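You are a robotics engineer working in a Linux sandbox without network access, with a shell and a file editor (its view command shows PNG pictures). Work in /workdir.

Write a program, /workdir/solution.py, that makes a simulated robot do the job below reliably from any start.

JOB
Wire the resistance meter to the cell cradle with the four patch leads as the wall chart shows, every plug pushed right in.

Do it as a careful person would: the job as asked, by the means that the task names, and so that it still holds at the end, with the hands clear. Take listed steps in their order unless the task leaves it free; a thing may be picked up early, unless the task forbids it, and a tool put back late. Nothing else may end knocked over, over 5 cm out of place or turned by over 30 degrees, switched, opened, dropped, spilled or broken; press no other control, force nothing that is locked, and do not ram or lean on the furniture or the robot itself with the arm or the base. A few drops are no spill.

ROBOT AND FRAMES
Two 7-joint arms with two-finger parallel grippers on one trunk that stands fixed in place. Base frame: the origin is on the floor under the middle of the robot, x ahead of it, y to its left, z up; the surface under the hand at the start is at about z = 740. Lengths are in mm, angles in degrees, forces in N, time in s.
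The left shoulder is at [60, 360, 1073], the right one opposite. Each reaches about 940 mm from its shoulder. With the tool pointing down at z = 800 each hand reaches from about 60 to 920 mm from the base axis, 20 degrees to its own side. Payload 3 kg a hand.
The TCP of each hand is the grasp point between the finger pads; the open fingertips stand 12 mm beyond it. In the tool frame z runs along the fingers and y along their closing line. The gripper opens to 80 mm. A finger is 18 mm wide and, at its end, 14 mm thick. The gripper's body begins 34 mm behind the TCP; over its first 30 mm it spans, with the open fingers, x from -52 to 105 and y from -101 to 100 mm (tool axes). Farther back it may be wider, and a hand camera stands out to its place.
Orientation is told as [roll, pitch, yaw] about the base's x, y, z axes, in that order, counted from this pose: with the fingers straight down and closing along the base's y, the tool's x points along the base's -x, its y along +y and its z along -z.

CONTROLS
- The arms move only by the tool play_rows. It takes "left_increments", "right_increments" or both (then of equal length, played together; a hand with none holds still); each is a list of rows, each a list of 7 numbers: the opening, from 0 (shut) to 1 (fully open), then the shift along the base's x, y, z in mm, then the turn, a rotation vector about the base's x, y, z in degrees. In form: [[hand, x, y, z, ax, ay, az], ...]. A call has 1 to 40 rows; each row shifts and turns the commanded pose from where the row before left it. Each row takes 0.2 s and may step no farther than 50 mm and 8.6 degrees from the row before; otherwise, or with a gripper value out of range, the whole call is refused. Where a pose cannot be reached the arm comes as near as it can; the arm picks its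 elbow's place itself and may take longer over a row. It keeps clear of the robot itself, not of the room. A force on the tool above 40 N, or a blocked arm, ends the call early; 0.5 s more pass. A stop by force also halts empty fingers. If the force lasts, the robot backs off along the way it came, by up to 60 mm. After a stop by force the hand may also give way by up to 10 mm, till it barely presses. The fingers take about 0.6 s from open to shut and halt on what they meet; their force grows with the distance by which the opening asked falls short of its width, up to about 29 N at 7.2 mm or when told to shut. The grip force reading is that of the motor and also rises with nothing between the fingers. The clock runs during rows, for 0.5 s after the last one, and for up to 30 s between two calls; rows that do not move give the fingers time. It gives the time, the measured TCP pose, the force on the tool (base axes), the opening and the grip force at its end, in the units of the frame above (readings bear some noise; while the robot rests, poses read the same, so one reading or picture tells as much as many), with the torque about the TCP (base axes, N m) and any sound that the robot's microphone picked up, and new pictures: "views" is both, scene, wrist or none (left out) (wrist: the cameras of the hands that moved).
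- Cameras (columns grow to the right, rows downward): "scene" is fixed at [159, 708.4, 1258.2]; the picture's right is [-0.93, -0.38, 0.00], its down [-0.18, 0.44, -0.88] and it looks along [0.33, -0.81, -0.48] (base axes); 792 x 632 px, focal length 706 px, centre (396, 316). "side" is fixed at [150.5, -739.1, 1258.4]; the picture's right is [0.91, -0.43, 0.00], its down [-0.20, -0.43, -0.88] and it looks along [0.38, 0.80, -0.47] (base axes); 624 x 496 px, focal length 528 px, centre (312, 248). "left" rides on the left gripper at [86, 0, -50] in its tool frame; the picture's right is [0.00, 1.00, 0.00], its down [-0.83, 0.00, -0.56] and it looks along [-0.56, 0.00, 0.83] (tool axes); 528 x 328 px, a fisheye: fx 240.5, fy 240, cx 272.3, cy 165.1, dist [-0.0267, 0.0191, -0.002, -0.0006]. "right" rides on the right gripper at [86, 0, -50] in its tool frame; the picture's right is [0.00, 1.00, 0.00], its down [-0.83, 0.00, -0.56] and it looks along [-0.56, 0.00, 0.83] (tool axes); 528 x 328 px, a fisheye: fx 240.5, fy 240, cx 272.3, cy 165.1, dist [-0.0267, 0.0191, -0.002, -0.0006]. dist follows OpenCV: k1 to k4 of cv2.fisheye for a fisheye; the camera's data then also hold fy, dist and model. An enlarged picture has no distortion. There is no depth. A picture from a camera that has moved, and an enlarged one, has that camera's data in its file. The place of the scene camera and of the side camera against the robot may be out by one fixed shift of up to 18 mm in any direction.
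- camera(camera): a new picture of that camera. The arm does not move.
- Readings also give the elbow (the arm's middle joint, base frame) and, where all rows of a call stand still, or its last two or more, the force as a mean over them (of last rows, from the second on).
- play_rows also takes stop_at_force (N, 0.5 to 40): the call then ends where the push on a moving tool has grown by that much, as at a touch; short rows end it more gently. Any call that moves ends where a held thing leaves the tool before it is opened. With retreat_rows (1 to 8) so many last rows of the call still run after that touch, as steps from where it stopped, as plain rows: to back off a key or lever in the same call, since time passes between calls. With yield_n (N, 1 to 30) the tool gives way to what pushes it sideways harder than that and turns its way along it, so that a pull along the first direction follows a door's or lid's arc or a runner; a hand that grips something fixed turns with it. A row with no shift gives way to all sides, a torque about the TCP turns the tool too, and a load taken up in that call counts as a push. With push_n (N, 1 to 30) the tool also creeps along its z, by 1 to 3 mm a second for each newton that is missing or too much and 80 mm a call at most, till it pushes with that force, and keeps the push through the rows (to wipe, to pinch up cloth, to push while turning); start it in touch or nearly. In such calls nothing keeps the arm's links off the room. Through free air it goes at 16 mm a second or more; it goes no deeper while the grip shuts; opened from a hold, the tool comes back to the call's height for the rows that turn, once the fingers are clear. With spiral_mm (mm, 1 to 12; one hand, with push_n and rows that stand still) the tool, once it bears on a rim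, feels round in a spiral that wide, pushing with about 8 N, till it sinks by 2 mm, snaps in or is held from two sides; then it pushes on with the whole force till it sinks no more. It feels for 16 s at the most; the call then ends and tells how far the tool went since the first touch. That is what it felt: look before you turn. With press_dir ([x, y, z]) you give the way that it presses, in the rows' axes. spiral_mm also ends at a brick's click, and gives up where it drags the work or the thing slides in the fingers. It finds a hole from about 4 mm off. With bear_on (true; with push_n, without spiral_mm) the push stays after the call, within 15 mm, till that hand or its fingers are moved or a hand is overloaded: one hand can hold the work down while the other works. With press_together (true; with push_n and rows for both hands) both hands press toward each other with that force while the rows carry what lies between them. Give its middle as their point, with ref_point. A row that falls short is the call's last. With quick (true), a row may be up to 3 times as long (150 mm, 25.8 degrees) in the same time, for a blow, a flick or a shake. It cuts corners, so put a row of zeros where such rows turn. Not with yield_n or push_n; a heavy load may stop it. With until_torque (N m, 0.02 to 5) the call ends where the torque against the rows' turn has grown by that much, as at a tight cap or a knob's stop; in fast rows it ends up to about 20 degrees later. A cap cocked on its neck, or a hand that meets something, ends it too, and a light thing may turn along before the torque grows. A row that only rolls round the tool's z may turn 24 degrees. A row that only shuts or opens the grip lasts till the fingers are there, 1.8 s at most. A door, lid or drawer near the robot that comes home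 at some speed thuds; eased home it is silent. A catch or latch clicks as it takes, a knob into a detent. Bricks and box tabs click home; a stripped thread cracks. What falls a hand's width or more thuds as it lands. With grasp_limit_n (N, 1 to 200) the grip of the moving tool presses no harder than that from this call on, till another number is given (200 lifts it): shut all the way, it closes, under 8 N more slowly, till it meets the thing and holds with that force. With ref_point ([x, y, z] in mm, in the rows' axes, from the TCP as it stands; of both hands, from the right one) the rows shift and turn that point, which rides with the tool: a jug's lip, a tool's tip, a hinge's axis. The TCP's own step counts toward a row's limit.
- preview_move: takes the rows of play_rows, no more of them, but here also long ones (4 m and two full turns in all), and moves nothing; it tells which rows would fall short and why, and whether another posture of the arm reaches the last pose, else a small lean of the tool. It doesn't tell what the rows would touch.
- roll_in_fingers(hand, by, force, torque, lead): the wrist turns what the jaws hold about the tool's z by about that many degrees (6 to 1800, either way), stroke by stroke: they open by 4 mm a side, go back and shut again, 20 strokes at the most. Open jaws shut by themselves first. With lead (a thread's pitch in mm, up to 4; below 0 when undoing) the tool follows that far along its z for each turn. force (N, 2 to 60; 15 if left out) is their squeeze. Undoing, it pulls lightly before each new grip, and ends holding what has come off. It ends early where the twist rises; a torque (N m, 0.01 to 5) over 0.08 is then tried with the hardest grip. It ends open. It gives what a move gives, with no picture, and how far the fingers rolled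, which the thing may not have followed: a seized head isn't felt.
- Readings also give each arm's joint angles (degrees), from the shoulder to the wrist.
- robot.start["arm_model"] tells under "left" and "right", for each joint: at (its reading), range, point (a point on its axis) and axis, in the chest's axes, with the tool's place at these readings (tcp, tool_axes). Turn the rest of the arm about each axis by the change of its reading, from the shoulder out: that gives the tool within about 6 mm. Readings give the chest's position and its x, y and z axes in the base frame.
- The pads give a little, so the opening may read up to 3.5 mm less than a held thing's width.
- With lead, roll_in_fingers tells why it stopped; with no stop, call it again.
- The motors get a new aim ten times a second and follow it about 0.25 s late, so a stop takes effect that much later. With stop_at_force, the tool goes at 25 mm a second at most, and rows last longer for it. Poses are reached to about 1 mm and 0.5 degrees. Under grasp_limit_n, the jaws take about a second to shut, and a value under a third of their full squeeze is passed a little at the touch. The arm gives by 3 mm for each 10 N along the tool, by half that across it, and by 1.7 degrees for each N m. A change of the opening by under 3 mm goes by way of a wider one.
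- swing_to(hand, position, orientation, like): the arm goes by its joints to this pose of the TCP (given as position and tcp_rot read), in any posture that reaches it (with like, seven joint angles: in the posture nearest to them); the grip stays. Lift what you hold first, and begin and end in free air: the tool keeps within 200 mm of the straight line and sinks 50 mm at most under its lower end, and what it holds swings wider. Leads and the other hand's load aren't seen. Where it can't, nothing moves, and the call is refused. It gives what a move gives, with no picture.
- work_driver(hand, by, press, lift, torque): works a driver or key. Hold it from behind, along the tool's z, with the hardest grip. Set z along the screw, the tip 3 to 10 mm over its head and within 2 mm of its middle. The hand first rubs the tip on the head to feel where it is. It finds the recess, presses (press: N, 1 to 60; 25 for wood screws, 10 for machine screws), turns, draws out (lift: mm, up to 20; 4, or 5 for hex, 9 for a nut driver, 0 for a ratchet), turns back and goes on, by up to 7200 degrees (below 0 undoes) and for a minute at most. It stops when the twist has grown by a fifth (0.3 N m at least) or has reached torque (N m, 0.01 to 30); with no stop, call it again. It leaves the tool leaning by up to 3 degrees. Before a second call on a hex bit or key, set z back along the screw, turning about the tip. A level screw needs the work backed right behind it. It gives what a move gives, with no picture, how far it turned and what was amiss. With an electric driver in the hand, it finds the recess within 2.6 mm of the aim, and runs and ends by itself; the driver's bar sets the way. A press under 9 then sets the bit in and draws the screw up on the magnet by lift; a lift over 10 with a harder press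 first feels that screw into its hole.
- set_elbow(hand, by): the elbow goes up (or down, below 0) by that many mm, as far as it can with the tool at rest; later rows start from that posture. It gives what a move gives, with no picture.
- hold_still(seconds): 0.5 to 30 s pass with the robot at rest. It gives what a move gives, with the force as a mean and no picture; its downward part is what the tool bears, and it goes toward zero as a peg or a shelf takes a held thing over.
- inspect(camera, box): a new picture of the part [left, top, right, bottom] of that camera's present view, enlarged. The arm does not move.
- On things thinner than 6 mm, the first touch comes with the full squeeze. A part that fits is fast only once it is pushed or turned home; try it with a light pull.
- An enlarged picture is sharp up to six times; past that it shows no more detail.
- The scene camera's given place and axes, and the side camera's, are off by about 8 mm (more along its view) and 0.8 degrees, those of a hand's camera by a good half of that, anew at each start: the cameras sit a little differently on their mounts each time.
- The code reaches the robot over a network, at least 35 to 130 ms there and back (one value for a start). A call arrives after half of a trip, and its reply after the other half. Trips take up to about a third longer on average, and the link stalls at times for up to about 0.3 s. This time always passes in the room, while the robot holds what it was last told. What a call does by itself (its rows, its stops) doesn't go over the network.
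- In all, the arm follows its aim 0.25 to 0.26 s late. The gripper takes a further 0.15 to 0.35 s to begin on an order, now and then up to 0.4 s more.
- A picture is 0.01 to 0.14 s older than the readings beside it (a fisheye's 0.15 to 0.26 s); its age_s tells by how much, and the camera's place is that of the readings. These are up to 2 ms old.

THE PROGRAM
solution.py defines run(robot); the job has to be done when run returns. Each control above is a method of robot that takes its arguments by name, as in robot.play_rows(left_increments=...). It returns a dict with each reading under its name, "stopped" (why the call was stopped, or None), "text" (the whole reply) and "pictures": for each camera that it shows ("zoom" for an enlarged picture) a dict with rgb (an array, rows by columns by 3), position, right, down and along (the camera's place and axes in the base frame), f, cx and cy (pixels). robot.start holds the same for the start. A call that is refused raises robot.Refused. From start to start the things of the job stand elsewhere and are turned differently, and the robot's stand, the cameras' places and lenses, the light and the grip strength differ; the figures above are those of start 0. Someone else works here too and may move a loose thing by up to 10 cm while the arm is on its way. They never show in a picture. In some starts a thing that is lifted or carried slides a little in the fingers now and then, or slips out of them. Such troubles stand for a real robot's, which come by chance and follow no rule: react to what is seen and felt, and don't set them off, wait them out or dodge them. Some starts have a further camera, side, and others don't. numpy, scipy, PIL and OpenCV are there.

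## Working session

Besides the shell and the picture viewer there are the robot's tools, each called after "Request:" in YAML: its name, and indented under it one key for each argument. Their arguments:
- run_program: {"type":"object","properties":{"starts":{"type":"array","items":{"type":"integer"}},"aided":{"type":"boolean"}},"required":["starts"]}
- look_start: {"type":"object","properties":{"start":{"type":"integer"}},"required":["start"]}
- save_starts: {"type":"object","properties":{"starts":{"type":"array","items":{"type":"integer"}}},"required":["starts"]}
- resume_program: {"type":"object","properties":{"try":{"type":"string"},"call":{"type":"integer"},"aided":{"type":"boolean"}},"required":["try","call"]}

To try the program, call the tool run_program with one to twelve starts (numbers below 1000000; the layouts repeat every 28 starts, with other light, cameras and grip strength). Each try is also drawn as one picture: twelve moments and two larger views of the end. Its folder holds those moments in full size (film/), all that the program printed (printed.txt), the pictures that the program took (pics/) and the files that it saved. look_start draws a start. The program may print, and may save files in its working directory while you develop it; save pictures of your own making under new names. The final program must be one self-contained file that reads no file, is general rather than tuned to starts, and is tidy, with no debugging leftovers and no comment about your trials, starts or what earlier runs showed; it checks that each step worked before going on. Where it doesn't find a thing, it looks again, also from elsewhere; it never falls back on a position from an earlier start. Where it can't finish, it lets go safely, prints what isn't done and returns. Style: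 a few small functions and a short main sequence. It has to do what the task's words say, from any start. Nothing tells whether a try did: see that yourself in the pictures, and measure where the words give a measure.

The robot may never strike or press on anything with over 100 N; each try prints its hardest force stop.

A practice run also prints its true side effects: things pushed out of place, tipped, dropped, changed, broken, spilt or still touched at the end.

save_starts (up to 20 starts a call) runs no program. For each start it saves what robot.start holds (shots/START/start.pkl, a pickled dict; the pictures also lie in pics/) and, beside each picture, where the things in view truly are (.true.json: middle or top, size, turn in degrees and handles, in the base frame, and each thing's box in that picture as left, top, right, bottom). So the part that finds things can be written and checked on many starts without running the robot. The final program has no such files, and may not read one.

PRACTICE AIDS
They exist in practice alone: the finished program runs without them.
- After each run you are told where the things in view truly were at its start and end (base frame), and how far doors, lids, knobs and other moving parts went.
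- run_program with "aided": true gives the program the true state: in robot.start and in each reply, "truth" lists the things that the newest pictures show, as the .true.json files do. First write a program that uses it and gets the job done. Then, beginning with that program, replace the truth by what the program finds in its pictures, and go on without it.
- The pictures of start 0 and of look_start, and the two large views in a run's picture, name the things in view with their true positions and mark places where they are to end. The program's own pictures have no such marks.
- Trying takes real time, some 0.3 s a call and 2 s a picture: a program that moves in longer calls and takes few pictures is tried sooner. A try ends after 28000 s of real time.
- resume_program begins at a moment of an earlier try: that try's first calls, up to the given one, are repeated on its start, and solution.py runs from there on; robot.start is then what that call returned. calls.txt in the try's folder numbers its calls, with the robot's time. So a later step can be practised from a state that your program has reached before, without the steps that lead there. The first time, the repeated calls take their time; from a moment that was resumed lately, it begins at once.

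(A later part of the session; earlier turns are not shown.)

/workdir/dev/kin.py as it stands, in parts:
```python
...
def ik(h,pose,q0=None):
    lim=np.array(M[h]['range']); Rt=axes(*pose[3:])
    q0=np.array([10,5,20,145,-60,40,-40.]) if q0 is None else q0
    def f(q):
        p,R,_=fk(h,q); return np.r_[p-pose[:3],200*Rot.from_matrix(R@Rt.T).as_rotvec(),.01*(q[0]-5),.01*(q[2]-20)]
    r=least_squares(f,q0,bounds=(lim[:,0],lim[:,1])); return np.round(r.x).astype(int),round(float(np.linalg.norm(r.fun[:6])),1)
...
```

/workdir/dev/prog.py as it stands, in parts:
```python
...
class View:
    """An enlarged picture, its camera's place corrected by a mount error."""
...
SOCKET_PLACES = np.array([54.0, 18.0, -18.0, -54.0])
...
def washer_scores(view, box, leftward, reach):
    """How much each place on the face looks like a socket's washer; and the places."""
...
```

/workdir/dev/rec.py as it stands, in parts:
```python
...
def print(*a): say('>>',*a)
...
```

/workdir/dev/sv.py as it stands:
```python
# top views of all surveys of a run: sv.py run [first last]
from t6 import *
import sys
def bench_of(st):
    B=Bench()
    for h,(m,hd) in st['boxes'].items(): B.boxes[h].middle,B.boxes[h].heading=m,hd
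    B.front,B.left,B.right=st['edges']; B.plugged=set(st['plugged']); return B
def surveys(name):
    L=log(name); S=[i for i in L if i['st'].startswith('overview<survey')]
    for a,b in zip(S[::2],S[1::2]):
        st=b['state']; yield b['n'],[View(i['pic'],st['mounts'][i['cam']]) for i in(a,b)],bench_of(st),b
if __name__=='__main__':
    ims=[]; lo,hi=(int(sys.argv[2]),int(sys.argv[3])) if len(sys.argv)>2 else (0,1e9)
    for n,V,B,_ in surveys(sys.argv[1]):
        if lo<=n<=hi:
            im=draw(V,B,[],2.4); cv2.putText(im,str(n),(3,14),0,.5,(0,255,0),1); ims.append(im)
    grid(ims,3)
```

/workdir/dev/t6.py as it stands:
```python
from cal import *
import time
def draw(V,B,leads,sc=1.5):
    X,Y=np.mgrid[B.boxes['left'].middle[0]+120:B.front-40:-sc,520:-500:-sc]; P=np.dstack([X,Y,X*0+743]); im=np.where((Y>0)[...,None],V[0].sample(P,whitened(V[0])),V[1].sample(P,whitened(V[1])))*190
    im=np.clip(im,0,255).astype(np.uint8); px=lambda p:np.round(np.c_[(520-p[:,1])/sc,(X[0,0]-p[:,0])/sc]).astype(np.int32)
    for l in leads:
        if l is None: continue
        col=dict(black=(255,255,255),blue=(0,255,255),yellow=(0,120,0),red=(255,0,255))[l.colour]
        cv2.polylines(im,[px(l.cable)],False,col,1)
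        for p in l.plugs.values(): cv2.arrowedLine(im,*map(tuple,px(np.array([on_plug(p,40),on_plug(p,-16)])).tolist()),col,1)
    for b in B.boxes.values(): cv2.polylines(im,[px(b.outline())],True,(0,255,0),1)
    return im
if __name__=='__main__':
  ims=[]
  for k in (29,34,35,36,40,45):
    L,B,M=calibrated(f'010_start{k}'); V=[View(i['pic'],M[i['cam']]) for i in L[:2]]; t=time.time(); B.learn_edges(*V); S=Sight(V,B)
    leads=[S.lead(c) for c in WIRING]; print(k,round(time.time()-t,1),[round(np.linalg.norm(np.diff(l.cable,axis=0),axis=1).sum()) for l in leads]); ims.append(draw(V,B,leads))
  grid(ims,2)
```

View /tmp/m1.png

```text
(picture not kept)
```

```bash
cd /workdir/runs; grep '^#' 015_start2/log.txt | tail -3 | cut -c1-120; grep -A3 "push t 244" 016_start0/log.txt | cut -c1-100; cd ../dev; python3 - <<'E'
from kin import *
print(M['left']['range'])
for p in([450,180,756,-90,34],[450,180,756,-90,45],[400,200,756,-90,15],[560,260,756,-90,34],[450,180,850,-45,34],[335,-40,1250,-90,34],[335,-40,1250,90,15],[435,-100,1250,90,15],[335,380,756,-90,34],[335,380,756,90,15],[335,290,960,-90,34],[393,290,960,-90,34],[520,-135,805,0,34],[570,-135,805,0,34]):
    print(p,*ik('left',np.array(p,float)))
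E
python3 - <<'E'
from sv import *
L=log('011_start0')
for i in L:
    if i['st']=='plug_in':
        st=i['state']; B=bench_of(st); v=View(i['pic'],st['mounts'][i['cam']]); b=B.boxes[i['cam']]
        print(i['n'],i['cam'],[round(float(washer_scores(v,b,p,(4,4))[0].max()),2) for p in SOCKET_PLACES],np.round(v.origin))
E
```

```text
#7 t78 r [471.4,-115.0,778.9] h0 l33 F[-19,1,0] g0.0 q[3,26,25,138,-121,27,-40]   
#8 t79 r [455.5,-116.0,778.7] h0 l34 F[0,0,0] g0.0 q[4,25,26,140,-123,28,-37]   
#9 pic right 
@   push t 244.2 [516.1, -161.2, 794.4] [0.4, 33.6, 179.7] [-11.36, -3.3, 0.36] 10.5  ["right joints
#49 t247 r [494.7,-160.4,794.6] h-0 l34 F[0,0,0] g10.5 q[11,22,11,138,-127,20,-35]  ['heard: pop'] 
#50 pic right plug
@   plug [  8.3  -0.6 -10.6] 91 -96.0
[[-164.0, 164.0], [-99.0, 99.0], [-164.0, 164.0], [6.0, 174.0], [-164.0, 164.0], [-33.0, 179.0], [-209.0, 119.0]]
[450, 180, 756, -90, 34] [  -8   43    7  128 -108  -31 -162] 0.0
[450, 180, 756, -90, 45] [ -23   52   18  125 -112  -33 -167] 0.0
[400, 200, 756, -90, 15] [  -4   34   15  130 -157  -16 -104] 0.0
[560, 260, 756, -90, 34] [ -29   58   30   97 -164  -33 -114] 12.9
[450, 180, 850, -45, 34] [ -47   26   59  141 -164    2  -57] 0.0
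[335, -40, 1250, -90, 34] [  94  -37  -36  131   -5   50 -209] 0.0
[335, -40, 1250, 90, 15] [ 20  -5  37  95  -5 101 -34] 0.0
[435, -100, 1250, 90, 15] [ 28  21  36  66 -20 110 -31] 0.0
[335, 380, 756, -90, 34] [ -39   40    2  140 -128  -33 -179] 0.0
[335, 380, 756, 90, 15] [-12  15   1 162 -90  15 -11] 0.0
[335, 290, 960, -90, 34] [  75  -26  -84  150 -164  -33 -110] 22.6
[393, 290, 960, -90, 34] [  92  -26  -98  141 -164  -33 -109] 28.3
[520, -135, 805, 0, 34] [ 21  46  33 104 -88  43 -67] 0.0
[570, -135, 805, 0, 34] [ 20  50  31  97 -86  42 -73] 0.0
74 right [0.97, 0.97, 0.98, 0.63] [ 469. -163.  883.]
163 right [0.58, 0.96, 0.95, 0.87] [ 469. -202.  885.]
217 left [0.97, 0.98, 0.98, 0.44] [464.  90. 885.]
239 left [0.98, 0.97, 0.98, 0.5] [466.  90. 888.]
289 left [0.97, 0.97, 0.98, 0.57] [467.  89. 888.]
325 right [0.33, 0.96, 0.96, 0.89] [ 471. -204.  884.]
347 right [0.71, 0.96, 0.95, 0.89] [ 468. -200.  885.]
452 left [0.97, 0.63, 0.97, 0.97] [468.  54. 889.]
523 right [0.97, 0.97, 0.04, 0.86] [ 469. -165.  886.]
```

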